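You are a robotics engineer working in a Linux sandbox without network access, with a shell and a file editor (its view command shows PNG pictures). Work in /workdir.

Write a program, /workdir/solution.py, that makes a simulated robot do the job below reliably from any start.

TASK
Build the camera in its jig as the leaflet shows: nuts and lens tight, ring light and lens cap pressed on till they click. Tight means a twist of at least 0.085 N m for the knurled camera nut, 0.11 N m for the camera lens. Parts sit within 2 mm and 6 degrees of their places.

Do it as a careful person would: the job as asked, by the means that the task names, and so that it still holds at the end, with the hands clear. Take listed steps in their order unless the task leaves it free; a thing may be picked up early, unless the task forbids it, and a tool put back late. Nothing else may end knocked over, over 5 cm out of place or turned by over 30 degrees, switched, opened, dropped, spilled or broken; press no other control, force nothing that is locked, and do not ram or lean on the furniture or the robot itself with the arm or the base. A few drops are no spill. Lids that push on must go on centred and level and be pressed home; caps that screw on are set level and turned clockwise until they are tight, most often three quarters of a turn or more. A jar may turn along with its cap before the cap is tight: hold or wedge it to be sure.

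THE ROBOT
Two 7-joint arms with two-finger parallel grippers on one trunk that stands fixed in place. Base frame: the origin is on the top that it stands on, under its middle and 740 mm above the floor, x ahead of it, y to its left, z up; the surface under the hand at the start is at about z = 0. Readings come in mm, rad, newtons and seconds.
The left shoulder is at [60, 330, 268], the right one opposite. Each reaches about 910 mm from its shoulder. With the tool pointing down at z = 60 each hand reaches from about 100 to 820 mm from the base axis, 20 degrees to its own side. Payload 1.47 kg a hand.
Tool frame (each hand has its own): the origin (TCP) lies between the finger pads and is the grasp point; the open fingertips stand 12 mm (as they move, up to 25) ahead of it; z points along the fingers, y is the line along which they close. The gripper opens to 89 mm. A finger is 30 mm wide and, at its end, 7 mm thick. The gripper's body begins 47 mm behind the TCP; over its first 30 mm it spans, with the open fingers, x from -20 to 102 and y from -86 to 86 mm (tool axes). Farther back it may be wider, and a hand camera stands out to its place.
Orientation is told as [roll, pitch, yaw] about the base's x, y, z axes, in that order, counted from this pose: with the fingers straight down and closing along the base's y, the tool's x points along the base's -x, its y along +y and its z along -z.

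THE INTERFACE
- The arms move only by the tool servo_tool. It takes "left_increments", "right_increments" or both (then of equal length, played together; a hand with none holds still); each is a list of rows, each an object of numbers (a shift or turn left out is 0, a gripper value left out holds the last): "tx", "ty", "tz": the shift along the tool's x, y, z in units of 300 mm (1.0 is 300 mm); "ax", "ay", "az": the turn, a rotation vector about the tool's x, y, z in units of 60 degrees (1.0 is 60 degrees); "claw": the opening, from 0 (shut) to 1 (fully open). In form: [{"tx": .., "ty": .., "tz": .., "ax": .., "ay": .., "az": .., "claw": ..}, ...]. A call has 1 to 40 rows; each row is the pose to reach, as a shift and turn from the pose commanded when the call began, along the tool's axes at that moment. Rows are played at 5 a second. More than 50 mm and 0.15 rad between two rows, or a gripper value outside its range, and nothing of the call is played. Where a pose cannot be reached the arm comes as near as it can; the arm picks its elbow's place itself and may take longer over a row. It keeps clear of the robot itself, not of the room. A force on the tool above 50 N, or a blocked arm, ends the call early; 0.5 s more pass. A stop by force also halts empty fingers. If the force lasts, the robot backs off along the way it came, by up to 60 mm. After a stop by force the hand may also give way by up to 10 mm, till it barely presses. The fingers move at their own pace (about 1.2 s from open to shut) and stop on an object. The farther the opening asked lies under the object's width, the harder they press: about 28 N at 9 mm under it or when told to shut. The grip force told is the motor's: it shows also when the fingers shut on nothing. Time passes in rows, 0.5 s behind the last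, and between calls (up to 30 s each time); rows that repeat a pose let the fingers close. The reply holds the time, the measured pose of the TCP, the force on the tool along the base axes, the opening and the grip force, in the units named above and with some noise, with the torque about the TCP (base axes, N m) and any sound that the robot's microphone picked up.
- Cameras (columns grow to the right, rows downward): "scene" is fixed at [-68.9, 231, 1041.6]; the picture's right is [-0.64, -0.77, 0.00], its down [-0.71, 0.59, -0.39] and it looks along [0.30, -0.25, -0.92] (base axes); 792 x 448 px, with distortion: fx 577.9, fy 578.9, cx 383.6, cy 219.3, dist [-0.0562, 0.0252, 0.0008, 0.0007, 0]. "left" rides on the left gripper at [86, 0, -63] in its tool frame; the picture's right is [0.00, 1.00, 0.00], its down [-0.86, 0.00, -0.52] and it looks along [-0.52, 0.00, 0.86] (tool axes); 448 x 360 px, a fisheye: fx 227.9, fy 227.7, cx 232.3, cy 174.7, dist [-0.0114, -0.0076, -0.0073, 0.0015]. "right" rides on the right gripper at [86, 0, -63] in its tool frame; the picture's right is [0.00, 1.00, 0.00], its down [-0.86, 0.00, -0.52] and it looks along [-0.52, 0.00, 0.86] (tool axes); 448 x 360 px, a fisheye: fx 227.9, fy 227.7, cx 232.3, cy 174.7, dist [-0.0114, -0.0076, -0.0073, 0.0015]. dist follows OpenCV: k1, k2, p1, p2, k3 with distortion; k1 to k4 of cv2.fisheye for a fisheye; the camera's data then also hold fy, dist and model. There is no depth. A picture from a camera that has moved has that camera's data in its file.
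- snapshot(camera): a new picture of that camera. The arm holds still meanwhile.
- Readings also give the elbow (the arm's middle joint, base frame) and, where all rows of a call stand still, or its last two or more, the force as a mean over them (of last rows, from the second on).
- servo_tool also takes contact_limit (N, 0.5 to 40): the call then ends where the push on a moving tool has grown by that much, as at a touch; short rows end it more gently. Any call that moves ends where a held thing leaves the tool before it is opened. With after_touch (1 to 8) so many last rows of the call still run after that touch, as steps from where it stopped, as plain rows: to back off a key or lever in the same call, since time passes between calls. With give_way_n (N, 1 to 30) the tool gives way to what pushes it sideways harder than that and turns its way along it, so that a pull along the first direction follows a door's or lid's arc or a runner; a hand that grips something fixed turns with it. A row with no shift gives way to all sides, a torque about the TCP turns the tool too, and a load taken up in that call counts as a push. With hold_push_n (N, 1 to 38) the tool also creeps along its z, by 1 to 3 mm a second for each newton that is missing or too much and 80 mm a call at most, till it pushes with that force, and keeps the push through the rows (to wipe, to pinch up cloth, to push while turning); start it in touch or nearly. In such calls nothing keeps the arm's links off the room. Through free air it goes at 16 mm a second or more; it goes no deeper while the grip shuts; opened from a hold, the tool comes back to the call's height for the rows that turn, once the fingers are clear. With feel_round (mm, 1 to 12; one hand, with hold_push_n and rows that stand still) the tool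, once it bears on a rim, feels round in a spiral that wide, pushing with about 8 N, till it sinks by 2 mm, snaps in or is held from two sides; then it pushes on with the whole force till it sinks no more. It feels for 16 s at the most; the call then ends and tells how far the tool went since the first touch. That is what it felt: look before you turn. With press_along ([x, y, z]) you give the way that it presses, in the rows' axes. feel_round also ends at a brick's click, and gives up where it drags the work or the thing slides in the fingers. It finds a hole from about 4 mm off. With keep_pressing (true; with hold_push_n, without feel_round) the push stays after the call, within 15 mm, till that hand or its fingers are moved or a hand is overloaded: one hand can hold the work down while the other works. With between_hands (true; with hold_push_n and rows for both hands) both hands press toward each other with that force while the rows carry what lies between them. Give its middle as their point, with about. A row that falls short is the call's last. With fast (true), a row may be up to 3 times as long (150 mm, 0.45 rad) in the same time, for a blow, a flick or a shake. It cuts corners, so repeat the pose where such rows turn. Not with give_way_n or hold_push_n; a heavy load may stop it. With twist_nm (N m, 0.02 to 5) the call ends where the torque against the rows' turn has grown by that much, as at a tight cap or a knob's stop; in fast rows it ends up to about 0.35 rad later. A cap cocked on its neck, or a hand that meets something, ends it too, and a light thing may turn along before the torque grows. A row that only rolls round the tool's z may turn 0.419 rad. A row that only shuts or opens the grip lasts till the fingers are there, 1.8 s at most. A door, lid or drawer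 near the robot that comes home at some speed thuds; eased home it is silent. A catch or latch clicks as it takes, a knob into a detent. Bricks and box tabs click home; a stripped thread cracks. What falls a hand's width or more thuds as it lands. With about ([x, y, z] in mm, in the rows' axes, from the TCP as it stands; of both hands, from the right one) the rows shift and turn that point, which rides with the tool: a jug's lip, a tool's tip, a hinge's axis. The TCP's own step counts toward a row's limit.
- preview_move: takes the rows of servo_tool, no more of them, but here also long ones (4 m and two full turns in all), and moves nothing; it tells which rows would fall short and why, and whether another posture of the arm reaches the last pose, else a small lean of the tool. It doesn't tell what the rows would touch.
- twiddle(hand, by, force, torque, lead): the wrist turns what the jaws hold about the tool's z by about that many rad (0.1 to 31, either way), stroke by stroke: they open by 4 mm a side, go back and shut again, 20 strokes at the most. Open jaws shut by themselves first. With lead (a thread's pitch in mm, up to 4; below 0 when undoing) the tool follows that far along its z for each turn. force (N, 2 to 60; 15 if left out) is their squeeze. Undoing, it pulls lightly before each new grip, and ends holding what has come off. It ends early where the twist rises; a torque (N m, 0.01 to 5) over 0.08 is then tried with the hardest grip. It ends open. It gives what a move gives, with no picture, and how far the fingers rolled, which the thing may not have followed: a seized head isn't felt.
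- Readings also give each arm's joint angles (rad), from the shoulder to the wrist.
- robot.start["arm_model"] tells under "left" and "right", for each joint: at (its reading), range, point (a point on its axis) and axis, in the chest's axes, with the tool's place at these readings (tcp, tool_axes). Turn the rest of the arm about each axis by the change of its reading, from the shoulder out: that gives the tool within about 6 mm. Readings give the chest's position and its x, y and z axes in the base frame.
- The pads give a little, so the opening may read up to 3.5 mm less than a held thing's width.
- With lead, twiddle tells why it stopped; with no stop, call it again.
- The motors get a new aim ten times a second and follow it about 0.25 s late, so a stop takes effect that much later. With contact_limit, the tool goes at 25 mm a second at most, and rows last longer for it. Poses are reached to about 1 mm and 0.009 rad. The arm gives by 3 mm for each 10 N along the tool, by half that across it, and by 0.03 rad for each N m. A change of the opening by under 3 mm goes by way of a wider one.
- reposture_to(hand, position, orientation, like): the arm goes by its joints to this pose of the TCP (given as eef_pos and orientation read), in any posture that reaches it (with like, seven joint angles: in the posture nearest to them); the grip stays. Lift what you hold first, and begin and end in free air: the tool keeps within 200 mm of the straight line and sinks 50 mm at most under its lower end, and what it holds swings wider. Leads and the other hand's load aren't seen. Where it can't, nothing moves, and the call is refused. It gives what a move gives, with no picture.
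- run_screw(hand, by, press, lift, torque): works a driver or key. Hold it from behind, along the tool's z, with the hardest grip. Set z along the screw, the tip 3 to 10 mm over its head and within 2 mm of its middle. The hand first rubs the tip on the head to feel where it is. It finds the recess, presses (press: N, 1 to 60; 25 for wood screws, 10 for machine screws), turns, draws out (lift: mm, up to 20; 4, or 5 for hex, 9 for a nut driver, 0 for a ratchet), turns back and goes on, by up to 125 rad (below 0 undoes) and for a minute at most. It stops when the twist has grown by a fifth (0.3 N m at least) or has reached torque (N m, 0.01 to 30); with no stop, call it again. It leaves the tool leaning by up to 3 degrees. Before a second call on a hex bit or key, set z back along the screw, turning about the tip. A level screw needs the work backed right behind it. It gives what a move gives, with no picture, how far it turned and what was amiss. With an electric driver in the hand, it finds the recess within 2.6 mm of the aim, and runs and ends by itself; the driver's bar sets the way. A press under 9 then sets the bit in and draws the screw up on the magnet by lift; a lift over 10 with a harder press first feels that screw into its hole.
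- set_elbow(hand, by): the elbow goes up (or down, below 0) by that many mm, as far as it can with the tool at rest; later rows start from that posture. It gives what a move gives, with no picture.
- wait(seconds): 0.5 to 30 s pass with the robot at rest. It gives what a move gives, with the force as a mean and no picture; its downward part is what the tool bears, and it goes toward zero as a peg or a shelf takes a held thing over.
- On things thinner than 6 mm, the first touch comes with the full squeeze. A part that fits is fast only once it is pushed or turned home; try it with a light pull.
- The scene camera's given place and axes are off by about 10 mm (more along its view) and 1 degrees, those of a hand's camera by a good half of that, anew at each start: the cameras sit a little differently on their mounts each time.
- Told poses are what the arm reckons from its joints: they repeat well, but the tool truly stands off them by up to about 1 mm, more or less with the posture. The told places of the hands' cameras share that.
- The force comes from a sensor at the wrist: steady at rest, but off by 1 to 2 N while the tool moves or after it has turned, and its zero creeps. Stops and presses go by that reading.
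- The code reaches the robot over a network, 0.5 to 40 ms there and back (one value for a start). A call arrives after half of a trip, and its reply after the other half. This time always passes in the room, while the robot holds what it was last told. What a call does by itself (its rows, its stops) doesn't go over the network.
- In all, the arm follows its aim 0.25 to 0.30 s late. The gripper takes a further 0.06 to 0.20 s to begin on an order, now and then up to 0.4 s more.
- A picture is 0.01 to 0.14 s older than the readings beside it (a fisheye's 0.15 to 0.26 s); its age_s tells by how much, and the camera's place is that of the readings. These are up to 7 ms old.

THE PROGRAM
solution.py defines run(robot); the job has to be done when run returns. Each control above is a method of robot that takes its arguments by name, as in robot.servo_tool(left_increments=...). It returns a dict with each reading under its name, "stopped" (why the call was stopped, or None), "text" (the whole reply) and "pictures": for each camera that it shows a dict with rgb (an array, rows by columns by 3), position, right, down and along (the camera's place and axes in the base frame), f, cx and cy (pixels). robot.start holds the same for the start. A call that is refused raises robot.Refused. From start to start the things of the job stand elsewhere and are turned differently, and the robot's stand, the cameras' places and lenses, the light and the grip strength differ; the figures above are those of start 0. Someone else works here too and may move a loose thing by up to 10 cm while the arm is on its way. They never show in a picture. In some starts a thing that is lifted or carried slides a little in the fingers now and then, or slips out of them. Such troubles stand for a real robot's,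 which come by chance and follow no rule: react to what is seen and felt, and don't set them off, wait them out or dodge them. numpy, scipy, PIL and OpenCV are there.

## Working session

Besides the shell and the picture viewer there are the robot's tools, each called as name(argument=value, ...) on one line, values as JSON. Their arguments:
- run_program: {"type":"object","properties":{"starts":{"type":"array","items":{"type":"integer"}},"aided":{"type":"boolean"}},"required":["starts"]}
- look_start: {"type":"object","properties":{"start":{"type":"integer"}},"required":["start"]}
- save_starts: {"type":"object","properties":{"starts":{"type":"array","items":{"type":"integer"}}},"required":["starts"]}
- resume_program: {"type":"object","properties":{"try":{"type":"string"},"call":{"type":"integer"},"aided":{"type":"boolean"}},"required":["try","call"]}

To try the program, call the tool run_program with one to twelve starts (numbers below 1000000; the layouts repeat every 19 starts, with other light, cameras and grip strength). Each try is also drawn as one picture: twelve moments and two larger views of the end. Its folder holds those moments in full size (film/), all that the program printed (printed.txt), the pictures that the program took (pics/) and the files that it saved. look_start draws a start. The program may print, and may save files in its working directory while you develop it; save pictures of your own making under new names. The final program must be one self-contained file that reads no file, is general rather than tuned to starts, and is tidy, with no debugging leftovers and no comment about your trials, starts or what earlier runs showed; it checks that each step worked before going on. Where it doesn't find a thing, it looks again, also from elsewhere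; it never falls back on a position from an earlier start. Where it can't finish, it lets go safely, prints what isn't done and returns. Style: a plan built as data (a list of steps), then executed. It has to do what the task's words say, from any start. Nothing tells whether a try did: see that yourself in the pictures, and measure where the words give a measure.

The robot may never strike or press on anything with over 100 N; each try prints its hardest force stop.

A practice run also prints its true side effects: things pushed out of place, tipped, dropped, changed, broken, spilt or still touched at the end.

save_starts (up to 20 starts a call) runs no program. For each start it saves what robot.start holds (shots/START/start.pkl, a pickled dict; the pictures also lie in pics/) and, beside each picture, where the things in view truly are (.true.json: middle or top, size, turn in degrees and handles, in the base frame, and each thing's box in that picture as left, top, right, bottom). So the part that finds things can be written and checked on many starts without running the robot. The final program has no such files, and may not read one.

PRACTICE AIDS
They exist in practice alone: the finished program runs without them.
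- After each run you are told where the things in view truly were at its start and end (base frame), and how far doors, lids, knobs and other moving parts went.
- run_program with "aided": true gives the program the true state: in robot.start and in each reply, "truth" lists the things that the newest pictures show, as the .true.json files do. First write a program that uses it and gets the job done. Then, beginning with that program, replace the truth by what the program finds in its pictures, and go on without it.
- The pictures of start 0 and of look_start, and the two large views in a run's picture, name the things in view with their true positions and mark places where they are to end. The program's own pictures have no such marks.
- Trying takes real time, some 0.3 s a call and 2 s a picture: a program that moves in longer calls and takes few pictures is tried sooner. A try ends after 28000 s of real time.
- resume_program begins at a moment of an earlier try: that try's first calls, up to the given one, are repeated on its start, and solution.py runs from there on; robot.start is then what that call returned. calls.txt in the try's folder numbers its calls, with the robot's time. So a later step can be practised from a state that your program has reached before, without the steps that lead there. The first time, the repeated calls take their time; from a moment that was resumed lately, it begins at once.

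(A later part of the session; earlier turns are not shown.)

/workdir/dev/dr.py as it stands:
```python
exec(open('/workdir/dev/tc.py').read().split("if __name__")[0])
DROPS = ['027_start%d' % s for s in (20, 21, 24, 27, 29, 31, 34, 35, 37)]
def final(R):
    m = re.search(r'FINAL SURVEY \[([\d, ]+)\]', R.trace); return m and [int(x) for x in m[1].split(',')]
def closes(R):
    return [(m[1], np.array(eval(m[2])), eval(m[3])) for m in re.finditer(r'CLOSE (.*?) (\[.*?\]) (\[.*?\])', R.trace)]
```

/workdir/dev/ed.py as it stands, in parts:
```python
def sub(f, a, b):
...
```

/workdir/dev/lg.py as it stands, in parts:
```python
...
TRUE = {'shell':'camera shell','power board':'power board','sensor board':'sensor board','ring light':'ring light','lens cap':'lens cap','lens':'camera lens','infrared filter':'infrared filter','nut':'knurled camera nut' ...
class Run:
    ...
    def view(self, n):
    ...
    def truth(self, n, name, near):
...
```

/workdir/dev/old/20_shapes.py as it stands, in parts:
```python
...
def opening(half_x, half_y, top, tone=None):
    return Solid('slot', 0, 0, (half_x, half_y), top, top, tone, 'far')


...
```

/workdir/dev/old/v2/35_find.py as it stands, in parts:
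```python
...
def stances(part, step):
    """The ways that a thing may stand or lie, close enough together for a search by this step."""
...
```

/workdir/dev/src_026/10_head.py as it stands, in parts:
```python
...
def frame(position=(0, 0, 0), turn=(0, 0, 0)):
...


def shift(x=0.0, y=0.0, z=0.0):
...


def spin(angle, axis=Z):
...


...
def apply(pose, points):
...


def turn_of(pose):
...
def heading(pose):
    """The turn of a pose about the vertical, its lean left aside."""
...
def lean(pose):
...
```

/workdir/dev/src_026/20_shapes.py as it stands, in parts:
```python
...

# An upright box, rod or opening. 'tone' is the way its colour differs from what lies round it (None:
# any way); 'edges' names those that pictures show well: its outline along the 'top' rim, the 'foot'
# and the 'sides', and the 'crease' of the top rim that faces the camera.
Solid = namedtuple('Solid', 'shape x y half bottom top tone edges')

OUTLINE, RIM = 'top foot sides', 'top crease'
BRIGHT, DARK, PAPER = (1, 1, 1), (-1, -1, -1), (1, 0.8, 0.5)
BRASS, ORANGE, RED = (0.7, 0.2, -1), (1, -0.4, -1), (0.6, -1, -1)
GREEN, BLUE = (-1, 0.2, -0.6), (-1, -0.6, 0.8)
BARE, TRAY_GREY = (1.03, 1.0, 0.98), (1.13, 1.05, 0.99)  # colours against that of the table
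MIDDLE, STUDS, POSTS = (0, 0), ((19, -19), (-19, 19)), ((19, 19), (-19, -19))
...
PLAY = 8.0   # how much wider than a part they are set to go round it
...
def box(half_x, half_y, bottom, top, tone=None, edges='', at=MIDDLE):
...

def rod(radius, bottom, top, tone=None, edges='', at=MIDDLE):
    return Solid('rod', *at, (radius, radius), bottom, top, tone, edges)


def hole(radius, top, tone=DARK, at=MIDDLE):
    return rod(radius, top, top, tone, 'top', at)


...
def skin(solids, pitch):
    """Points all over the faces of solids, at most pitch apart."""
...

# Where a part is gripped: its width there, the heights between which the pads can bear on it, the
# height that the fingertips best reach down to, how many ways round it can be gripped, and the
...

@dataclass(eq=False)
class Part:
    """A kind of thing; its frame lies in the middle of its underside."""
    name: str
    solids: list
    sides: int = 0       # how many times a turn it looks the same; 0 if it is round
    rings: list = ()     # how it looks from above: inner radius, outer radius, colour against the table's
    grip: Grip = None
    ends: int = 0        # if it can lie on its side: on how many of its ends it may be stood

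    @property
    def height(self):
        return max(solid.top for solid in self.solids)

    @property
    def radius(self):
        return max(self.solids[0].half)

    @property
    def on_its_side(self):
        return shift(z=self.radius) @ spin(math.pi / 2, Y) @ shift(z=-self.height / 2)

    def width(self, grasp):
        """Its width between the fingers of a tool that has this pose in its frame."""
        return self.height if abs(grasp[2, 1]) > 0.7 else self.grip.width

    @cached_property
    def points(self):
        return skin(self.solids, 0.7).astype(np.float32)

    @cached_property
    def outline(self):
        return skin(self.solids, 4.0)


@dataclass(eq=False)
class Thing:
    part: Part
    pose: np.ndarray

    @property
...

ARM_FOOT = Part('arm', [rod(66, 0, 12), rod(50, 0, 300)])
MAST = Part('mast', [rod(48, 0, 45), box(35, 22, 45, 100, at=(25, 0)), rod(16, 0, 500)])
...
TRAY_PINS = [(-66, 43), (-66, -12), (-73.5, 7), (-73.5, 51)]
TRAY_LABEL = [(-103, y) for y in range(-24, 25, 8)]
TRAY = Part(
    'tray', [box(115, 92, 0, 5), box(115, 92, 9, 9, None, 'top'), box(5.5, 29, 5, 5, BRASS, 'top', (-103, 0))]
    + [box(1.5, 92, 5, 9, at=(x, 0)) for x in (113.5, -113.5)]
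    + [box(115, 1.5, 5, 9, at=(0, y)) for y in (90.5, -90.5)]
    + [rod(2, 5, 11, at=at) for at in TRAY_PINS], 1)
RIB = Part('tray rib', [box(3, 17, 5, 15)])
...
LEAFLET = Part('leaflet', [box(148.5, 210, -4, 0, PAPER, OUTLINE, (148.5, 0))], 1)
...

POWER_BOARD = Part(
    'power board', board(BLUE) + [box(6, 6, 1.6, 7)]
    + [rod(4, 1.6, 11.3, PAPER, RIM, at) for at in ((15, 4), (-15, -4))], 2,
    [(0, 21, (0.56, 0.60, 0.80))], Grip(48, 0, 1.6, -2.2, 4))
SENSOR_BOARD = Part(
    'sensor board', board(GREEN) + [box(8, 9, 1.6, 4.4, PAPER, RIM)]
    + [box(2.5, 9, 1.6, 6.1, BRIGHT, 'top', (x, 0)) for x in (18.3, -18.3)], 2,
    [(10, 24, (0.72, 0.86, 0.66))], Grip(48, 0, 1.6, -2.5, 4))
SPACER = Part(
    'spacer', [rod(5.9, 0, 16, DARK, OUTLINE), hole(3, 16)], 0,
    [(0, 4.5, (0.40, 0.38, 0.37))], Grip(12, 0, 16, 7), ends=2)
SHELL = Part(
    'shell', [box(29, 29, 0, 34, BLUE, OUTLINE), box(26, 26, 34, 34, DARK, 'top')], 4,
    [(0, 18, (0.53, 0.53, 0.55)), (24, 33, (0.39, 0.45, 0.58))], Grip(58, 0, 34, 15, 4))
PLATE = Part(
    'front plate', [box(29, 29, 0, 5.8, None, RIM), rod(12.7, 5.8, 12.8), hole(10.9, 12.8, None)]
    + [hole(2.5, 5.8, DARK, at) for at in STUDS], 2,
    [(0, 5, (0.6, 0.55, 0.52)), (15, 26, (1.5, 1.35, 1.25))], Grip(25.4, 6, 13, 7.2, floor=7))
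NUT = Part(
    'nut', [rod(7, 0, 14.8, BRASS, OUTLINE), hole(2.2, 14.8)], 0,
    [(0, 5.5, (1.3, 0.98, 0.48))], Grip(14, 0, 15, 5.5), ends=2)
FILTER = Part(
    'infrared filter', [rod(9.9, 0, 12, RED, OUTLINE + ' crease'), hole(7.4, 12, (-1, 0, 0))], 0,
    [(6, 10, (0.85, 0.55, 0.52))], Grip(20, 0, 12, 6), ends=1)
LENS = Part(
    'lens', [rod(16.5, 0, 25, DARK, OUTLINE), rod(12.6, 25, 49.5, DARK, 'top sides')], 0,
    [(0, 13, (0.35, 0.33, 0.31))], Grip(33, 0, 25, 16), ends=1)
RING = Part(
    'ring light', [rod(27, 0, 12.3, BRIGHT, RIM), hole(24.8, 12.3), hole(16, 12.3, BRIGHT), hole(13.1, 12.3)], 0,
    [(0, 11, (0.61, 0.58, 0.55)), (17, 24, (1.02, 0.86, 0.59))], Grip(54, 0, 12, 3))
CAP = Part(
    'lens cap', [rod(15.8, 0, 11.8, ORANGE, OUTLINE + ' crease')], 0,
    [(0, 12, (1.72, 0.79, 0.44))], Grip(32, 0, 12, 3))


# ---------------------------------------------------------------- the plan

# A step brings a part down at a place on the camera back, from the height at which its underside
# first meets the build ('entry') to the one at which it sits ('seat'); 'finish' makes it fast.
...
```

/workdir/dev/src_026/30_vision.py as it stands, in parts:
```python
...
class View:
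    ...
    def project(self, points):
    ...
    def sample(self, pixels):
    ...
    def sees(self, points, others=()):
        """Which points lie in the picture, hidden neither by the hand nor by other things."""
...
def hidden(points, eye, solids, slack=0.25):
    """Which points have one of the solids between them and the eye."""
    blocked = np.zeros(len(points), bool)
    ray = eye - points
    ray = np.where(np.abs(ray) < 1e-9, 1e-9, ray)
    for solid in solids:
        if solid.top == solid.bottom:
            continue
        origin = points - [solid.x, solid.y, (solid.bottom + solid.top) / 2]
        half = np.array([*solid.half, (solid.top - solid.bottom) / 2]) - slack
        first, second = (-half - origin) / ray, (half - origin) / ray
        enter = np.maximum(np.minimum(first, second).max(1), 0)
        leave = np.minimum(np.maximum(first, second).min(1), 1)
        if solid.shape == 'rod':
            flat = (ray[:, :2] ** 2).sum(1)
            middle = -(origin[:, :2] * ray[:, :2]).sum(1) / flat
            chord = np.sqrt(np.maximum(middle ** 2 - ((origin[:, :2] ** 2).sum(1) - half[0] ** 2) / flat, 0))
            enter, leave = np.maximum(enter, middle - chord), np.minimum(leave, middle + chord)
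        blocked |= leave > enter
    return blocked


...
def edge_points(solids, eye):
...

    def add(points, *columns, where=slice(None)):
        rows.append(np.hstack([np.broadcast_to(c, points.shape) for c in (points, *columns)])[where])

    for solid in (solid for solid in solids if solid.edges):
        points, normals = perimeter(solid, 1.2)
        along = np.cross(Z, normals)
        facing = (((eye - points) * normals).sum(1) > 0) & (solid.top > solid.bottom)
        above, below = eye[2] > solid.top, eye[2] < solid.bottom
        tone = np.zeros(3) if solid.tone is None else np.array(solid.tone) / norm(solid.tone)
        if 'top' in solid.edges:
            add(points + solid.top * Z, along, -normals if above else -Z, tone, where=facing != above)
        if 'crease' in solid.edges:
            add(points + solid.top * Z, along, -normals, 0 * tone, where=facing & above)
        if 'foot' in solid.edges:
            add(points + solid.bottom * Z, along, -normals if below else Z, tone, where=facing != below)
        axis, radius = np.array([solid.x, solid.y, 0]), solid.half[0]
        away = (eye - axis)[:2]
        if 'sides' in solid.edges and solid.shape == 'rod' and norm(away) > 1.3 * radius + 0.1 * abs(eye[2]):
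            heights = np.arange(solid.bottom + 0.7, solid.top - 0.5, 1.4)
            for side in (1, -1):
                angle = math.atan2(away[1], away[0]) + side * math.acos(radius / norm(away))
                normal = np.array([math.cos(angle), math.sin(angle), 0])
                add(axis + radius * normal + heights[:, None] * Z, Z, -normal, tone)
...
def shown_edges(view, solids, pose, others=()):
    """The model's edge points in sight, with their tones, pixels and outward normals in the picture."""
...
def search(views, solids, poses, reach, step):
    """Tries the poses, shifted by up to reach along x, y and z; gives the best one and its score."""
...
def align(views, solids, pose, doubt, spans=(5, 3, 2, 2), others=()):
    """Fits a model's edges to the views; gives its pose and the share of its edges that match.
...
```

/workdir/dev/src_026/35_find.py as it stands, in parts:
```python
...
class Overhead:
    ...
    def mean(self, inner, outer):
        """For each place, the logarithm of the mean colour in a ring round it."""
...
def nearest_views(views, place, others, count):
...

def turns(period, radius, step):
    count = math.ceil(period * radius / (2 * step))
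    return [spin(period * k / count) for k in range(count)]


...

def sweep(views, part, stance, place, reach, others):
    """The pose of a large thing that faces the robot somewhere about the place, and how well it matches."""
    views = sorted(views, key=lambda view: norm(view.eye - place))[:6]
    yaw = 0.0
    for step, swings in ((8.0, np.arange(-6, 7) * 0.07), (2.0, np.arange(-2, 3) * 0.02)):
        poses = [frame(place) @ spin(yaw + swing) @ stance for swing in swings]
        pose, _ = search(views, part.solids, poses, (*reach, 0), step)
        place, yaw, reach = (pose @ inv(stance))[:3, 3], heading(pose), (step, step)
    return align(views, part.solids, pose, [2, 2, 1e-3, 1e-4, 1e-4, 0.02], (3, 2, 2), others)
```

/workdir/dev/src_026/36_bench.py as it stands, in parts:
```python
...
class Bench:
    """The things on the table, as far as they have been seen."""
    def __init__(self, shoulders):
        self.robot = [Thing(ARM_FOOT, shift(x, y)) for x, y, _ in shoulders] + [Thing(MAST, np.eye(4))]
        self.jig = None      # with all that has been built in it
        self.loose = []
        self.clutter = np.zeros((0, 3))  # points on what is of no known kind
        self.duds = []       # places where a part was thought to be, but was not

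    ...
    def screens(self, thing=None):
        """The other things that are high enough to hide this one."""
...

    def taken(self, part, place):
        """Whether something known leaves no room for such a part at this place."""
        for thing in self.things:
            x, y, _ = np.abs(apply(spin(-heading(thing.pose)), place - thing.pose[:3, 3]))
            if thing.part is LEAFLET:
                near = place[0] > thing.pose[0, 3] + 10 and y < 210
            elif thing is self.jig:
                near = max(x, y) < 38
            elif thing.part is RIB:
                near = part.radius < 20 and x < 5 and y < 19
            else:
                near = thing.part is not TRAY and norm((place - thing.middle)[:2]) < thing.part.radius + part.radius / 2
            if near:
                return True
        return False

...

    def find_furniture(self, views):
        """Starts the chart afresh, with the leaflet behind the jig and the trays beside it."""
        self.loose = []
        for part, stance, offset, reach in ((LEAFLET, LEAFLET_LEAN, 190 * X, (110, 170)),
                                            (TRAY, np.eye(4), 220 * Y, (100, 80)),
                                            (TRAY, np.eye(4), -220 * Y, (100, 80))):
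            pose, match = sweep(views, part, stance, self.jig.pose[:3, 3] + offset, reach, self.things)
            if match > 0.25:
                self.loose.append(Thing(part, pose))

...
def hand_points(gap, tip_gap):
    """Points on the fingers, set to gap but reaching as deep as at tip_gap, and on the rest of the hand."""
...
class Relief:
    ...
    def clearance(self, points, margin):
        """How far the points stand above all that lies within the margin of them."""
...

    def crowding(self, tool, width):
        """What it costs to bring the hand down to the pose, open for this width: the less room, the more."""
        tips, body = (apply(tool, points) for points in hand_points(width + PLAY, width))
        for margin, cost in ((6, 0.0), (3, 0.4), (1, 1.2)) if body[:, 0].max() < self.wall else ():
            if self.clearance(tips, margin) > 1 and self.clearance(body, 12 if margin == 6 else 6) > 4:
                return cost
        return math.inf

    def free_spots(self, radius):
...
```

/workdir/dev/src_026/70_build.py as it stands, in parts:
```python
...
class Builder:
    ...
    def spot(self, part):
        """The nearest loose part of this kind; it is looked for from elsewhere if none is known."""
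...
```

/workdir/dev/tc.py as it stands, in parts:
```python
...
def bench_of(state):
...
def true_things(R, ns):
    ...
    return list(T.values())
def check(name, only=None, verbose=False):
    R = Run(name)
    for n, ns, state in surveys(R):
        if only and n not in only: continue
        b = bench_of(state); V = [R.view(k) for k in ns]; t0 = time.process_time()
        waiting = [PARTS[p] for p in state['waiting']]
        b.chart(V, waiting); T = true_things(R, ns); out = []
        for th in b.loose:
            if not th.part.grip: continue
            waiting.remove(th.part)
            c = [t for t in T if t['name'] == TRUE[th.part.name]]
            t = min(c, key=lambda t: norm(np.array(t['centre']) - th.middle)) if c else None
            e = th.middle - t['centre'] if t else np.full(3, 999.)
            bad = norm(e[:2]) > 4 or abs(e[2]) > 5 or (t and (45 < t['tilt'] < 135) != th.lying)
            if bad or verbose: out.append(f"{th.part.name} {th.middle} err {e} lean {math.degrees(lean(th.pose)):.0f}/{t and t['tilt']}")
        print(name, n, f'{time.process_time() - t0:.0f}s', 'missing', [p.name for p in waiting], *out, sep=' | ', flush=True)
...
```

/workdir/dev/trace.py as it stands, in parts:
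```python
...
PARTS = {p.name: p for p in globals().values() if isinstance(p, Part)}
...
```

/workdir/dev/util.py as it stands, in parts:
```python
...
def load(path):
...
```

```bash
cd /workdir/dev
cat > tmp.py <<'EOF'
exec(open('/workdir/dev/dr.py').read())
R = Run('027_start34')
# is the exposure fixed? colour of the same bare table places in all views
st = R.log['states'][0]; b = bench_of(st); P = np.array([[x, y, 0.] for x in (150, 470, 500) for y in range(-250, 250, 60)])
for side in ('left', 'right'):
    out = []
    for n, d in R.info.items():
        if d['side'] == side and not d['load']:
            v = R.view(n); s = v.sees(P, b.things)
            if s.sum() > 3: out.append((n, int(v.eye[2]), np.median(v.sample(v.project(P[s])[None])[0], 0).round(), np.median(v.image[20:230:3, 90:360:3], axis=(0, 1))))
    for o in out[::6]: print(side, *o)
D = []
for name in DROPS:
    R = Run(name); T = true_things(R, final(R))
    for m in re.finditer(r'INJECTED (.*?) \[([^\]]*)\]', R.trace):
        p = np.array(m[2].split()[:3], float); c = [norm((t['centre'] - p)[:2]) for t in T if t['name'] == TRUE[m[1]]]
        if c: D.append(int(min(c)))
print(sorted(D))
EOF
python tmp.py
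```

```text
left 7 380 [112. 131. 142.] [131. 154. 163.]
left 19 380 [114. 135. 147.] [119. 139. 146.]
left 69 170 [116. 136. 144.] [118. 138. 144.]
left 83 120 [ 96. 113. 122.] [106. 124. 131.]
left 230 109 [101. 119. 131.] [122. 131. 130.]
left 399 381 [111. 133. 144.] [118. 138. 146.]
left 438 131 [ 95. 114. 121.] [ 98. 113. 120.]
left 453 187 [119. 139. 149.] [116. 136. 144.]
right 28 380 [116. 131. 140.] [116. 133. 146.]
right 40 379 [123. 141. 154.] [125. 141. 151.]
right 52 169 [123. 143. 156.] [123. 140. 148.]
right 201 105 [113. 132. 143.] [101. 116. 128.]
right 413 380 [125. 143. 153.] [126. 144. 158.]
right 425 380 [116. 135. 147.] [118. 134. 144.]
right 461 108 [120. 139. 151.] [118. 134. 141.]
[0, 0, 1, 1, 1, 1, 2, 2, 3, 3, 3, 3, 3, 4, 4, 4, 4, 5, 5, 7, 7, 8, 8, 9, 9, 9, 10, 10, 10, 11, 11, 11, 12, 12, 13, 15, 16, 16, 16, 16, 17, 17, 17, 18, 19, 20, 20, 21, 22, 23, 23, 28, 29, 32, 35, 36, 37, 37, 42, 48, 51, 57, 57, 60, 61, 61, 64, 65, 70, 70, 97, 113, 184, 215, 237, 256]
```

```bash
cd /workdir/dev; cat > tmp.py <<'EOF'
from ed import sub
f = 'src/20_shapes.py'
sub(f, """# An upright box, rod or opening. 'tone' is the way its colour differs from what lies round it (None:
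# any way); 'edges' names those that pictures show well: its outline along the 'top' rim, the 'foot'
# and the 'sides', and the 'crease' of the top rim that faces the camera.
Solid = namedtuple('Solid', 'shape x y half bottom top tone edges')
""", """# An upright box, rod or opening. 'tone' is the way its colour differs from what lies round it (None:
# any way); 'edges' names those that pictures show well: its outline along the 'top' rim, the 'foot'
# and the 'sides', and the 'crease' of the top rim that faces the camera. From below, top and foot swap.
Solid = namedtuple('Solid', 'shape x y half bottom top tone edges bore', defaults=(0,))
""")
sub(f, """def rod(radius, bottom, top, tone=None, edges='', at=MIDDLE):
    return Solid('rod', *at, (radius, radius), bottom, top, tone, edges)


def hole(radius, top, tone=DARK, at=MIDDLE):
    return rod(radius, top, top, tone, 'top', at)
""", """def rod(radius, bottom, top, tone=None, edges='', at=MIDDLE, bore=0):
    return Solid('rod', *at, (radius, radius), bottom, top, tone, edges, bore)


def hole(radius, top, tone=DARK, at=MIDDLE):
    return rod(radius, top, top, tone, 'top', at)


def through_hole(radius, top, tone=DARK, at=MIDDLE):
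    return [hole(radius, height, tone, at) for height in (0, top)]
""")
s = open(f).read()
a, b = s.index("# Where a part is gripped: its width"), s.index("ARM_FOOT = ")
s = s[:a] + '''
@dataclass(eq=False)
class Grip:
    """Two opposite faces of a part for the pads to bear on; the fingers close along y."""
    width: float
    low: float           # the heights between which the faces lie
    high: float
    bite: float          # the height that the fingertips best reach down to
    square: bool = False
    floor: float = None  # the height that the fingertips have to stay above
    ends: bool = False   # the faces are the ends of a round part that is thought of as lying along y

    @property
    def turns(self):
        """The poses in the part's frame that the grip can have."""
        ways = 2 if self.ends else 4 if self.square else 24
        base = shift(z=self.width / 2) @ spin(math.pi / 2, X) if self.ends else np.eye(4)
        return [base @ spin(2 * math.pi * way / ways) for way in range(ways)]

    @cached_property
    def face(self):
        half = self.high if self.ends else self.square * self.width / 2
        across, up = np.arange(-half, half + 0.1), np.linspace(self.low, self.high, 25)
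        points = np.stack(np.meshgrid(across, 0, up), -1).reshape(-1, 3)
        return points[norm(points, axis=1) <= half] if self.ends else points


def by_the_ends(length, radius):
    return Grip(length, -radius, radius, 2 - radius, ends=True)


@dataclass(eq=False)
class Part:
    """A kind of thing; its frame lies in the middle of its underside."""
    name: str
    solids: list
    sides: int = 0            # how many times a turn it looks the same; 0 if it is round
    rings: list = ()          # how it looks from above: inner radius, outer radius, colour against the table's
    grips: list = ()          # the usual one first
    reversible: bool = False  # either end may be up

    @property
    def height(self):
        return max(solid.top for solid in self.solids)

    @property
    def radius(self):
        return max(self.solids[0].half)

    @property
    def flat(self):
        """Whether it is too flat to be laid on its side."""
        return self.radius > 1.5 * self.height

    @property
    def flip(self):
        """The turn that stands it on its head and leaves its main body where it is."""
        return shift(z=self.solids[0].top) @ spin(math.pi, (X - Y) / math.sqrt(2))

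    def laid(self, turned):
        """Its pose, turned like this one, with its middle over the origin and its lowest point level with it."""
        x, y, _ = apply(turned, self.height / 2 * Z)
        return shift(-x, -y, -apply(turned, self.outline)[:, 2].min()) @ turned

    @cached_property
    def points(self):
        return skin(self.solids, 0.7).astype(np.float32)

    @cached_property
    def outline(self):
        return skin(self.solids, 4.0)


@dataclass(eq=False)
class Thing:
    part: Part
    pose: np.ndarray
    grip: Grip = None   # how it is held; then it is posed in the tool frame
    sure: bool = True   # False if it has fallen from this pose

    @property
    def middle(self):
        return apply(self.pose, self.part.height / 2 * Z)


def board(tone):
    return [box(24, 24, 0, 1.6, tone, OUTLINE)] + [rim for at in STUDS for rim in through_hole(2.5, 1.6, None, at)]


''' + s[b:]
a, b = s.index("POWER_BOARD = Part("), s.index("# ---------------------------------------------------------------- the plan")
s = s[:a] + '''POWER_BOARD = Part(
    'power board', board(BLUE) + [box(6, 6, 1.6, 7)]
    + [rod(4, 1.6, 11.3, PAPER, RIM, at) for at in ((15, 4), (-15, -4))], 2,
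    [(0, 21, (0.56, 0.60, 0.80))], [Grip(48, 0, 1.6, -2.2, square=True)])
SENSOR_BOARD = Part(
    'sensor board', board(GREEN) + [box(8, 9, 1.6, 4.4, PAPER, RIM)]
    + [box(2.5, 9, 1.6, 6.1, BRIGHT, 'top', (x, 0)) for x in (18.3, -18.3)], 2,
    [(10, 24, (0.72, 0.86, 0.66))], POWER_BOARD.grips)
SPACER = Part(
    'spacer', [rod(5.9, 0, 16, DARK, OUTLINE), *through_hole(3, 16)], 0,
    [(0, 4.5, (0.40, 0.38, 0.37))], [Grip(12, 0, 16, 7), by_the_ends(16, 5.9)], reversible=True)
SHELL = Part(
    'shell', [box(29, 29, 0, 34, BLUE, OUTLINE)] + [box(26, 26, z, z, DARK, 'top') for z in (0, 34)], 4,
    [(0, 18, (0.53, 0.53, 0.55)), (24, 33, (0.39, 0.45, 0.58))], [Grip(58, 0, 34, 15, square=True)], reversible=True)
PLATE = Part(
    'front plate', [box(29, 29, 0, 5.8, None, RIM), rod(12.7, 5.8, 12.8), hole(10.9, 12.8, None), hole(7.5, 0)]
    + [rim for at in STUDS for rim in through_hole(2.5, 5.8, DARK, at)], 2,
    [(0, 5, (0.6, 0.55, 0.52)), (15, 26, (1.5, 1.35, 1.25))],
    [Grip(25.4, 6, 13, 7.2, floor=7), Grip(58, 0, 5.8, 1.2, square=True)])
NUT = Part(
    'nut', [rod(7, 0, 14.8, BRASS, OUTLINE), *through_hole(2.2, 14.8)], 0,
    [(0, 5.5, (1.3, 0.98, 0.48))], [Grip(14, 0, 15, 5.5), by_the_ends(14.8, 7)], reversible=True)
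FILTER = Part(
    'infrared filter', [rod(9.9, 0, 12, RED, OUTLINE + ' crease', bore=7.4), *through_hole(7.4, 12, (-1, 0, 0)),
                        rod(7.4, 9, 10, GLASS, 'top')], 0,
    [(6, 10, (0.85, 0.55, 0.52))], [Grip(20, 0, 12, 6), by_the_ends(12, 9.9)])
LENS = Part(
    'lens', [rod(16.5, 0, 25, DARK, OUTLINE), rod(12.6, 25, 49.5, DARK, 'top sides')], 0,
    [(0, 13, (0.35, 0.33, 0.31))], [Grip(33, 0, 25, 16), by_the_ends(49.5, 12.6)])
RING = Part(
    'ring light', [rod(27, 0, 12.3, BRIGHT, RIM), hole(24.8, 12.3), hole(16, 12.3, BRIGHT), *through_hole(13.1, 12.3)],
    0, [(0, 11, (0.61, 0.58, 0.55)), (17, 24, (1.02, 0.86, 0.59))], [Grip(54, 0, 12, 3)])
CAP = Part(
    'lens cap', [rod(15.8, 0, 11.8, ORANGE, OUTLINE + ' crease'), hole(13, 0)], 0,
    [(0, 12, (1.72, 0.79, 0.44))], [Grip(32, 0, 12, 3), by_the_ends(11.8, 15.8)])


''' + s[b:]
s = s.replace("GREEN, BLUE = (-1, 0.2, -0.6), (-1, -0.6, 0.8)", "GREEN, BLUE, GLASS = (-1, 0.2, -0.6), (-1, -0.6, 0.8), (-1, 0.7, 0.7)")
open(f, 'w').write(s)

f = 'src/30_vision.py'
sub(f, """            chord = np.sqrt(np.maximum(middle ** 2 - ((origin[:, :2] ** 2).sum(1) - half[0] ** 2) / flat, 0))
            enter, leave = np.maximum(enter, middle - chord), np.minimum(leave, middle + chord)
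""", """            off = (origin[:, :2] ** 2).sum(1) / flat - middle ** 2
            chord, bore = (np.sqrt(np.maximum(r ** 2 / flat - off, 0)) for r in (half[0], solid.bore + slack))
            enter, leave = np.maximum(enter, middle - chord), np.minimum(leave, middle + chord)
            leave[(enter > middle - bore) & (leave < middle + bore)] = -1
""")
sub(f, """        above, below = eye[2] > solid.top, eye[2] < solid.bottom
""", """        near, far, up = (solid.bottom, solid.top, -Z) if eye[2] < solid.bottom else (solid.top, solid.bottom, Z)
        above = (eye[2] - near) * up[2] > 0
""")
sub(f, "add(points + solid.top * Z, along, -normals if above else -Z, tone, where=facing != above)", "add(points + near * Z, along, -normals if above else -up, tone, where=facing != above)")
sub(f, "add(points + solid.top * Z, along, -normals, 0 * tone, where=facing & above)", "add(points + near * Z, along, -normals, 0 * tone, where=facing & above)")
sub(f, "add(points + solid.bottom * Z, along, -normals if below else Z, tone, where=facing != below)", "add(points + far * Z, along, up, tone, where=facing)")

f = 'src/35_find.py'
s = open(f).read()
a, b = s.index("def turns(period"), s.index("def sweep(")
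s = s[:a] + '''def stances(part, step, tumbled):
    """The poses in which a thing may stand on the origin, or else all those in which it may have come to rest."""
    size = max(part.radius, part.height / 2)

    def spins(period, radius):
        count = max(1, math.ceil(period * radius / (2 * step)))
        return [spin(period * k / count) for k in range(count)]

    yaws = spins(2 * math.pi / part.sides, part.radius) if part.sides else [np.eye(4)]
    if not tumbled:
        return yaws
    leans = np.linspace(0, math.pi, 11 if size > 12 else 3)[1:]
    return [part.laid(swing @ spin(tilt, Y) @ yaw) for tilt in leans if tilt < 1.6 or not (part.sides or part.reversible)
            for swing in spins(2 * math.pi, max(size, 3 * step) * math.sin(tilt)) for yaw in yaws]


def locate(views, part, place, others=(), heights=(0, 0), tumbled=False):
    """The pose of a thing near the place, its lowest point between the heights, and how well it matches."""
    step = float(np.clip(part.radius / (6 if tumbled else 9), 2, 8))
    reach, rise = (3 if tumbled else 4) * step, (heights[1] - heights[0]) / 2
    poses = [frame(place + (heights[0] + rise) * Z) @ stance for stance in stances(part, step, tumbled)]
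    pose, _ = search(views, part.solids, poses, (reach, reach, rise), step)
    pose, match = refine(views, part, pose, step, others)
    return either_way_up(views, part, pose, match, others) if tumbled else (pose, match)


def turned_about_middle(part, pose, turn):
    middle = frame(apply(pose, part.height / 2 * Z))
    return middle @ frame(turn=turn) @ inv(middle) @ pose


def steadied(part, pose):
    """The nearest pose with one of the thing's axes upright, and which axis that is."""
    axis = np.abs(pose[2, :3]).argmax()
    turn = np.cross(pose[:3, axis] * np.sign(pose[2, axis]), Z)
    return turned_about_middle(part, pose, turn * math.asin(norm(turn)) / max(norm(turn), 1e-9)), axis


def refine(views, part, pose, slack, others=()):
    """Improves a pose that is right to within slack. A loose part may lean on something, if it plainly does."""
    def fit(start, turns, freedom):
        poses = [turned_about_middle(part, start, turn) for turn in turns]
        best, _ = search(views, part.solids, poses, (slack, slack, slack if part.grips else 0), slack / 2)
        doubt = [2, 2, 2 if part.grips else 1e-3, *freedom[:2], 0.05 if part.sides else 1e-4]
        return align(views, part.solids, best, doubt, (3, 2, 2), others)

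    steady, axis = steadied(part, pose)
    swing = min(slack / part.radius, 0.4)
    swings = (-swing, 0, swing) if part.sides or axis < 2 else (0,)
    level = fit(steady, [angle * Z for angle in swings], 1e-4 + 0.1 * np.eye(3)[axis])
    if not part.grips:
        return level
    least, gain = (0.045, 0.04) if part.radius > 15 else (0.25, 0.15)
    start = level[0] if norm(turn_of(inv(steady) @ pose)) < 0.1 else fit(pose, [a * Z for a in swings], (0.1, 0.1))[0]
    tilts = itertools.product((-0.24, -0.12, 0, 0.12, 0.24), repeat=2)
    leaning = fit(start, [x * start[:3, 0] + y * start[:3, 1] for x, y in tilts], (0.1, 0.1))
    slant = norm(turn_of(inv(steadied(part, leaning[0])[0]) @ leaning[0]))
    return leaning if slant > least and leaning[1] > level[1] + gain else level


def either_way_up(views, part, pose, match, others):
    """This fit, or one with the thing turned over if that accounts for more of what is seen."""
    def evidence(pose, match):
        return (match - 0.35) * sum(len(shown_edges(view, part.solids, pose, others)[0]) for view in views)

    if part.reversible:
        return pose, match
    flipped = refine(views, part, pose @ part.flip, 2, others)
    return flipped if evidence(*flipped) > evidence(pose, match) else (pose, match)


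''' + s[b:]
open(f, 'w').write(s)
EOF
python tmp.py; cat ed.py; grep -n "\.grip\b\|\.lying\|\.ends\|\.width\|on_its_side" src/36* src/4* src/5* src/7* | cut -c1-150
```

```text
def sub(f, a, b):
    p = '/workdir/dev/src/' + f; s = open(p).read(); assert s.count(a) == 1, (f, s.count(a), a); open(p, 'w').write(s.replace(a, b))
src/36_bench.py:47:                score = match - doubt - 0.15 * thing.lying
src/36_bench.py:82:            if thing.part.grip:
src/36_bench.py:124:            points = [*hand_points(load.width, load.width), apply(load.pose, load.part.outline)]
src/40_hand.py:54:        return -4 < self.gap - load.width < 2 and self.reading('grasp_force') > 5
src/70_build.py:90:        if thing.lying:
src/70_build.py:139:        return (turned < 0.3 and without.crowding(without.grounded(thing) @ grasp, thing.part.width(grasp)) < math.inf
src/70_build.py:145:        hand.set_gap(part.width(grasp) + PLAY)
src/70_build.py:164:        hand.set_gap(hand.load.width + PLAY)
src/70_build.py:241:        thread, width = step.finish, step.part.grip.width
src/70_build.py:306:        goals = rests([hand], thing, self.relief, lying=load.width != load.part.grip.width)
src/70_build.py:307:        costs = [cost + hand.strain(goal @ grasp) + self.relief.crowding(goal @ grasp, load.width)Traceback (most recent call last):
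  File "/workdir/dev/tmp.py", line 3, in <module>
    sub(f, """# An upright box, rod or opening. 'tone' is the way its colour differs from what lies round it (None:
    ~~~^^^^^^^^^^^^^^^^^^^^^^^^^^^^^^^^^^^^^^^^^^^^^^^^^^^^^^^^^^^^^^^^^^^^^^^^^^^^^^^^^^^^^^^^^^^^^^^^^^^^^^^^^^^^
    # any way); 'edges' names those that pictures show well: its outline along the 'top' rim, the 'foot'
    ^^^^^^^^^^^^^^^^^^^^^^^^^^^^^^^^^^^^^^^^^^^^^^^^^^^^^^^^^^^^^^^^^^^^^^^^^^^^^^^^^^^^^^^^^^^^^^^^^^^^
    ...<5 lines>...
    Solid = namedtuple('Solid', 'shape x y half bottom top tone edges bore', defaults=(0,))
    ^^^^^^^^^^^^^^^^^^^^^^^^^^^^^^^^^^^^^^^^^^^^^^^^^^^^^^^^^^^^^^^^^^^^^^^^^^^^^^^^^^^^^^^
    """)
    ^^^^
  File "/workdir/dev/ed.py", line 2, in sub
    p = '/workdir/dev/src/' + f; s = open(p).read(); assert s.count(a) == 1, (f, s.count(a), a); open(p, 'w').write(s.replace(a, b))
                                     ~~~~^^^
FileNotFoundError: [Errno 2] No such file or directory: '/workdir/dev/src/src/20_shapes.py'
```

```bash
cd /workdir/dev; sed -i "s|'/workdir/dev/src/' + f;|'/workdir/dev/src/' + f.split('/')[-1];|" ed.py; python tmp.py && cat > tmp.py <<'EOF'
from ed import sub
f = 'src/36_bench.py'
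sub(f, """        self.loose = []
        self.clutter = np.zeros((0, 3))""", """        self.built, self.loose = [], []
        self.clutter = np.zeros((0, 3))""")
s = open(f).read()
a, b = s.index("    def taken(self"), s.index("    def find_furniture")
s = s[:a] + '''    def on_build(self, place):
        return np.abs(apply(inv(self.jig.pose), place)[:2]).max() < 38

    def taken(self, part, place):
        """Whether something known is what looks like such a part at this place."""
        for thing in self.robot + self.loose + [twin for twin in self.built if twin.part is part]:
            x, y, _ = np.abs(apply(spin(-heading(thing.pose)), place - thing.pose[:3, 3]))
            if thing.part is LEAFLET:
                near = place[0] > thing.pose[0, 3] + 10 and y < 210
            elif thing.part is RIB:
                near = part.radius < 20 and x < 5 and y < 19
            else:
                near = thing.part is not TRAY and norm((place - thing.middle)[:2]) < thing.part.radius + part.radius / 2
            if near:
                return True
        return False

    def find(self, views, overhead, part, fell_at=None):
        """Looks for one more part of this kind, upright or else tumbled; on the build only if it has fallen."""
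        def free(place):
            return not self.taken(part, place) and (fell_at is not None or not self.on_build(place))

        about = self.jig.middle if fell_at is None else fell_at
        spots = sorted([(0.15 * unlike + norm(place - about) / 2000 + self.doubt(part, place), place)
                        for place, unlike in overhead.spots(part)[:30] if free(place)], key=lambda spot: spot[0])
        best, best_score = None, -0.15
        for tumbled, tried in ((False, spots), (True, spots[:30 if part.radius < 12 else 6])):
            for doubt, place in tried:
                near, doubt = nearest_views(views, place, self.screens(), 4), doubt + 0.1 * tumbled
                if near and best_score < min(0.35, 0.85 - doubt):
                    heights = (16, self.jig.part.height) if self.on_build(place) else (0, 16)
                    pose, match = locate(near, part, place, self.screens(), heights, tumbled)
                    if match > 0.42 and match - doubt > best_score and free(Thing(part, pose).middle):
                        best, best_score = Thing(part, pose), match - doubt
        if best:
            self.loose.append(best)
        return best

    def doubt(self, part, place):
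        """What speaks against a part at this place: duds, and look-alikes that are known there."""
        decoys = [self.clutter] + [apply(tray.pose, [(*at, 0) for at in TRAY_PINS + TRAY_LABEL])
                                   for tray in self.loose if tray.part is TRAY]
        decoy = part.radius < 12 and (norm((np.vstack(decoys) - place)[:, :2], axis=1) < 6).any()
        return 0.2 * (decoy + sum(norm((place - dud)[:2]) < 10 for dud in self.duds))

''' + s[b:]
s = s.replace("if thing.part.grip:", "if thing.part.grips:").replace("hand_points(load.width, load.width)", "hand_points(load.grip.width, load.grip.width)")
open(f, 'w').write(s)
sub(f, '''    def crowding(self, tool, width):
        """What it costs to bring the hand down to the pose, open for this width: the less room, the more."""
        tips, body = (apply(tool, points) for points in hand_points(width + PLAY, width))
        for margin, cost in ((6, 0.0), (3, 0.4), (1, 1.2)) if body[:, 0].max() < self.wall else ():
            if self.clearance(tips, margin) > 1 and self.clearance(body, 12 if margin == 6 else 6) > 4:
                return cost
        return math.inf
''', '''    def crowding(self, tool, grip):
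        """What it costs to bring the hand down to the pose, open for this grip: the less room, the more."""
        tips, body = (apply(tool, points) for points in hand_points(grip.width + PLAY, grip.width))
        # To get hold of a thin board, the fingertips may have to bear on what it lies on.
        rooms = [(6, 1, 0.0), (3, 1, 0.4), (1, 1, 1.2)] + [(3, -2.5, 1.5), (1, -2.5, 2.0)] * (grip.high - grip.low < 3)
        for margin, air, cost in rooms if body[:, 0].max() < self.wall else ():
            if self.clearance(tips, margin) > air and self.clearance(body, 12 if margin == 6 else 6) > 4:
                return cost
        return math.inf
''')
sub('40_hand.py', "self.gap - load.width", "self.gap - load.grip.width")
EOF
python tmp.py; sed -i 's/if not th.part.grip:/if not th.part.grips:/; s/(t and (45 < t\[.tilt.\] < 135) != th.lying)/(t and tilt_error(th, t) > 12)/' tc.py; sed -i 's/^def check(name/def tilt_error(th, t):\n    a = math.degrees(lean(th.pose)); e = abs(a - t["tilt"])\n    return min(e, abs(180 - a - t["tilt"])) if th.part.reversible else e\ndef check(name/' tc.py
cat > tk.py <<'EOF'
# close-up regression: refine + flip test on every logged close look of the given runs
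exec(open('/workdir/dev/tc.py').read().split("if __name__")[0])
from collections import defaultdict
def looks(R):
    for m in re.finditer(r'\[(\d+) \d+s\] *refine \(v(\d+) v(\d+)\) (.*?) from \[([^\]]*)\] to \[([^\]]*)\] match ([\d.]+)', R.trace):
        a, b = (np.array(m[k].split(), float) for k in (5, 6)); ks = [k for k, s in R.log['states'].items() if s['n'] <= int(m[1])]
        yield [int(m[2]), int(m[3])], PARTS[m[4]], frame(a[:3], np.radians(a[3:])), frame(b[:3], np.radians(b[3:])), float(m[7]), R.log['states'][max(ks)]
if __name__ == '__main__':
    S = defaultdict(list)
    for name in sys.argv[1:]:
        R = Run(name)
        for ns, part, start, old, oldmatch, st in looks(R):
            if oldmatch < 0.5: continue
            b = bench_of(st); V = [R.view(n) for n in ns]; others = [t for t in b.screens() if t.part is not part]
            pose, match = refine(V, part, start, 5, others); th = Thing(part, pose); t = R.truth(ns[0], part.name, th.middle) or R.truth(ns[1], part.name, th.middle)
            ev = lambda p, m: (m - .35) * sum(len(shown_edges(v, part.solids, p, others)[0]) for v in V)
            f = refine(V, part, pose @ part.flip, 2, others); e = ev(pose, match), ev(*f)
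            S[part.name].append([match - oldmatch, norm((pose - old)[:3, 3]), e[1] / e[0]])
            if t and (tilt_error(th, t) > 4 or norm((pose - old)[:3, 3]) > .7 or not part.reversible and e[1] > .9 * e[0]): print(name, ns, part.name, 'match %.2f/%.2f flip %.2f' % (match, oldmatch, f[1]), 'ev', np.round(e), 'lean %.0f/%d' % (math.degrees(lean(pose)), t['tilt']), th.middle - t['centre'], (pose - old)[:3, 3])
    for k, v in S.items(): v = np.array(v); print(k, len(v), 'dmatch %.2f move %.2f max %.2f flip-ratio mean %.2f max %.2f' % (v[:, 0].mean(), v[:, 1].mean(), v[:, 1].max(), v[:, 2].mean(), v[:, 2].max()))
EOF
time (python tk.py 026_start{0,3,10,12,14} > o1.txt 2>&1 & python tk.py 026_start{11,17,18,23,26,28} > o2.txt 2>&1; wait); cat o1.txt o2.txt
```

```text
026_start3 [497, 499] infrared filter match 0.89/0.95 flip 0.86 ev [161. 150.] lean 0/0 [ 0.26 -0.51 -1.02] [0.01 0.01 0.01]
power board 5 dmatch -0.00 move 0.01 max 0.02 flip-ratio mean 0.75 max 0.84
spacer 11 dmatch -0.00 move 0.02 max 0.13 flip-ratio mean 1.01 max 1.06
sensor board 5 dmatch -0.00 move 0.02 max 0.03 flip-ratio mean 0.65 max 0.75
shell 7 dmatch -0.00 move 0.01 max 0.04 flip-ratio mean 1.00 max 1.00
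front plate 8 dmatch 0.00 move 0.01 max 0.02 flip-ratio mean 0.71 max 0.85
nut 16 dmatch -0.00 move 0.04 max 0.08 flip-ratio mean 1.03 max 1.18
infrared filter 5 dmatch -0.05 move 0.02 max 0.04 flip-ratio mean 0.89 max 0.93
lens 7 dmatch -0.00 move 0.01 max 0.03 flip-ratio mean 0.58 max 0.71
ring light 8 dmatch 0.00 move 0.01 max 0.01 flip-ratio mean 0.41 max 0.46
lens cap 5 dmatch -0.00 move 0.03 max 0.08 flip-ratio mean 0.62 max 0.67
026_start11 [448, 450] infrared filter match 0.85/0.94 flip 0.88 ev [150. 149.] lean 0/0 [ 0.2  -0.82  0.26] [-0.    0.02  0.05]
026_start11 [476, 478] infrared filter match 0.90/0.97 flip 0.87 ev [165. 153.] lean 0/0 [ 0.69  0.28 -0.35] [ 0.01 -0.05  0.07]
026_start17 [405, 407] infrared filter match 0.84/0.90 flip 0.83 ev [145. 143.] lean 0/0 [ 0.12  0.7  -0.59] [ 0.02 -0.03 -0.03]
026_start23 [423, 425] infrared filter match 0.85/0.93 flip 0.83 ev [149. 139.] lean 0/0 [-0.12 -0.32  0.68] [ 0.   -0.02  0.03]
026_start26 [499, 501] infrared filter match 0.83/0.91 flip 0.85 ev [144. 141.] lean 0/0 [-1.13 -0.09 -1.21] [ 0.07 -0.03  0.06]
026_start26 [520, 522] infrared filter match 0.88/0.94 flip 0.84 ev [157. 142.] lean 0/0 [ 0.02  0.1  -0.51] [ 0.01 -0.02  0.02]
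026_start26 [547, 549] infrared filter match 0.80/0.86 flip 0.78 ev [133. 124.] lean 0/0 [ 0.31 -0.13  0.54] [-0.03  0.02 -0.05]
026_start28 [374, 376] infrared filter match 0.92/0.98 flip 0.87 ev [168. 153.] lean 0/0 [-0.28 -0.72 -0.19] [-0.01 -0.   -0.03]
power board 6 dmatch -0.00 move 0.01 max 0.02 flip-ratio mean 0.74 max 0.82
spacer 14 dmatch 0.00 move 0.02 max 0.12 flip-ratio mean 1.00 max 1.01
sensor board 6 dmatch 0.00 move 0.02 max 0.05 flip-ratio mean 0.68 max 0.75
shell 9 dmatch 0.00 move 0.01 max 0.02 flip-ratio mean 1.00 max 1.01
front plate 6 dmatch 0.00 move 0.02 max 0.04 flip-ratio mean 0.71 max 0.80
nut 12 dmatch -0.00 move 0.06 max 0.26 flip-ratio mean 1.04 max 1.16
infrared filter 10 dmatch -0.07 move 0.05 max 0.10 flip-ratio mean 0.93 max 0.99
lens 10 dmatch 0.00 move 0.02 max 0.09 flip-ratio mean 0.60 max 0.75
ring light 7 dmatch 0.00 move 0.01 max 0.01 flip-ratio mean 0.41 max 0.45
lens cap 8 dmatch 0.00 move 0.03 max 0.07 flip-ratio mean 0.61 max 0.66
real	2m8.492s
user	3m42.724s
sys	0m7.559s
```

```bash
cd /workdir/dev; cat > tmp.py <<'EOF'
exec(open('/workdir/dev/tk.py').read().split("if __name__ == '__main__':\n    S")[0])
L = []
for name in ['026_start%d' % s for s in (11, 17, 23, 26, 28, 3)]:
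    R = Run(name)
    L += [([R.view(n) for n in ns], old) for ns, part, start, old, m, st in looks(R) if part is FILTER and m > .8][:1]
for V, pose in L:
    v = V[1]; eye = apply(inv(pose), v.eye); d = eye[:2] / norm(eye[:2]); ob = math.atan2(norm(eye[:2]), eye[2] - 12)
    # colour along the far wall, going down
    zs = np.arange(14, 3, -1.); P = apply(pose, np.array([[*(-7.4 * d), z] for z in zs]))
    c = v.sample(v.project(P)[None])[0]
    print('obl %.0f' % math.degrees(ob), 'R', c[:, 0].round().astype(int), 'G', c[:, 1].round().astype(int), 'B', c[:, 2].round().astype(int))
print(zs)
EOF
python tmp.py
```

```text
obl 53 R [129 160 117  46  47  42  39  43  45  43  37] G [95 91 59 17 29 27 26 41 60 67 64] B [96 92 59 14 26 23 22 37 60 68 64]
obl 34 R [134 121  95  66  50  41  38  38  39  38  38] G [73 58 42 27 24 28 39 49 58 63 67] B [73 58 43 28 25 30 41 53 63 68 71]
obl 42 R [145 150 104  56  39  35  30  32  41  38  33] G [88 75 45 24 25 27 26 37 59 63 60] B [88 73 43 23 23 25 25 37 61 66 64]
obl 51 R [130 113  66  32  30  29  30  32  36  32  32] G [106  68  35  20  24  25  28  33  43  44  48] B [111  70  32  17  22  23  25  32  46  46  49]
obl 42 R [125 117  79  41  30  28  26  28  36  33  31] G [75 57 33 18 21 22 22 33 53 56 57] B [73 54 32 16 19 19 22 33 53 57 58]
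obl 42 R [151 150 118  72  48  44  39  42  42  39  36] G [91 72 52 31 24 27 28 39 51 58 57] B [87 69 50 29 21 26 26 37 52 56 54]
[14. 13. 12. 11. 10.  9.  8.  7.  6.  5.  4.]
```

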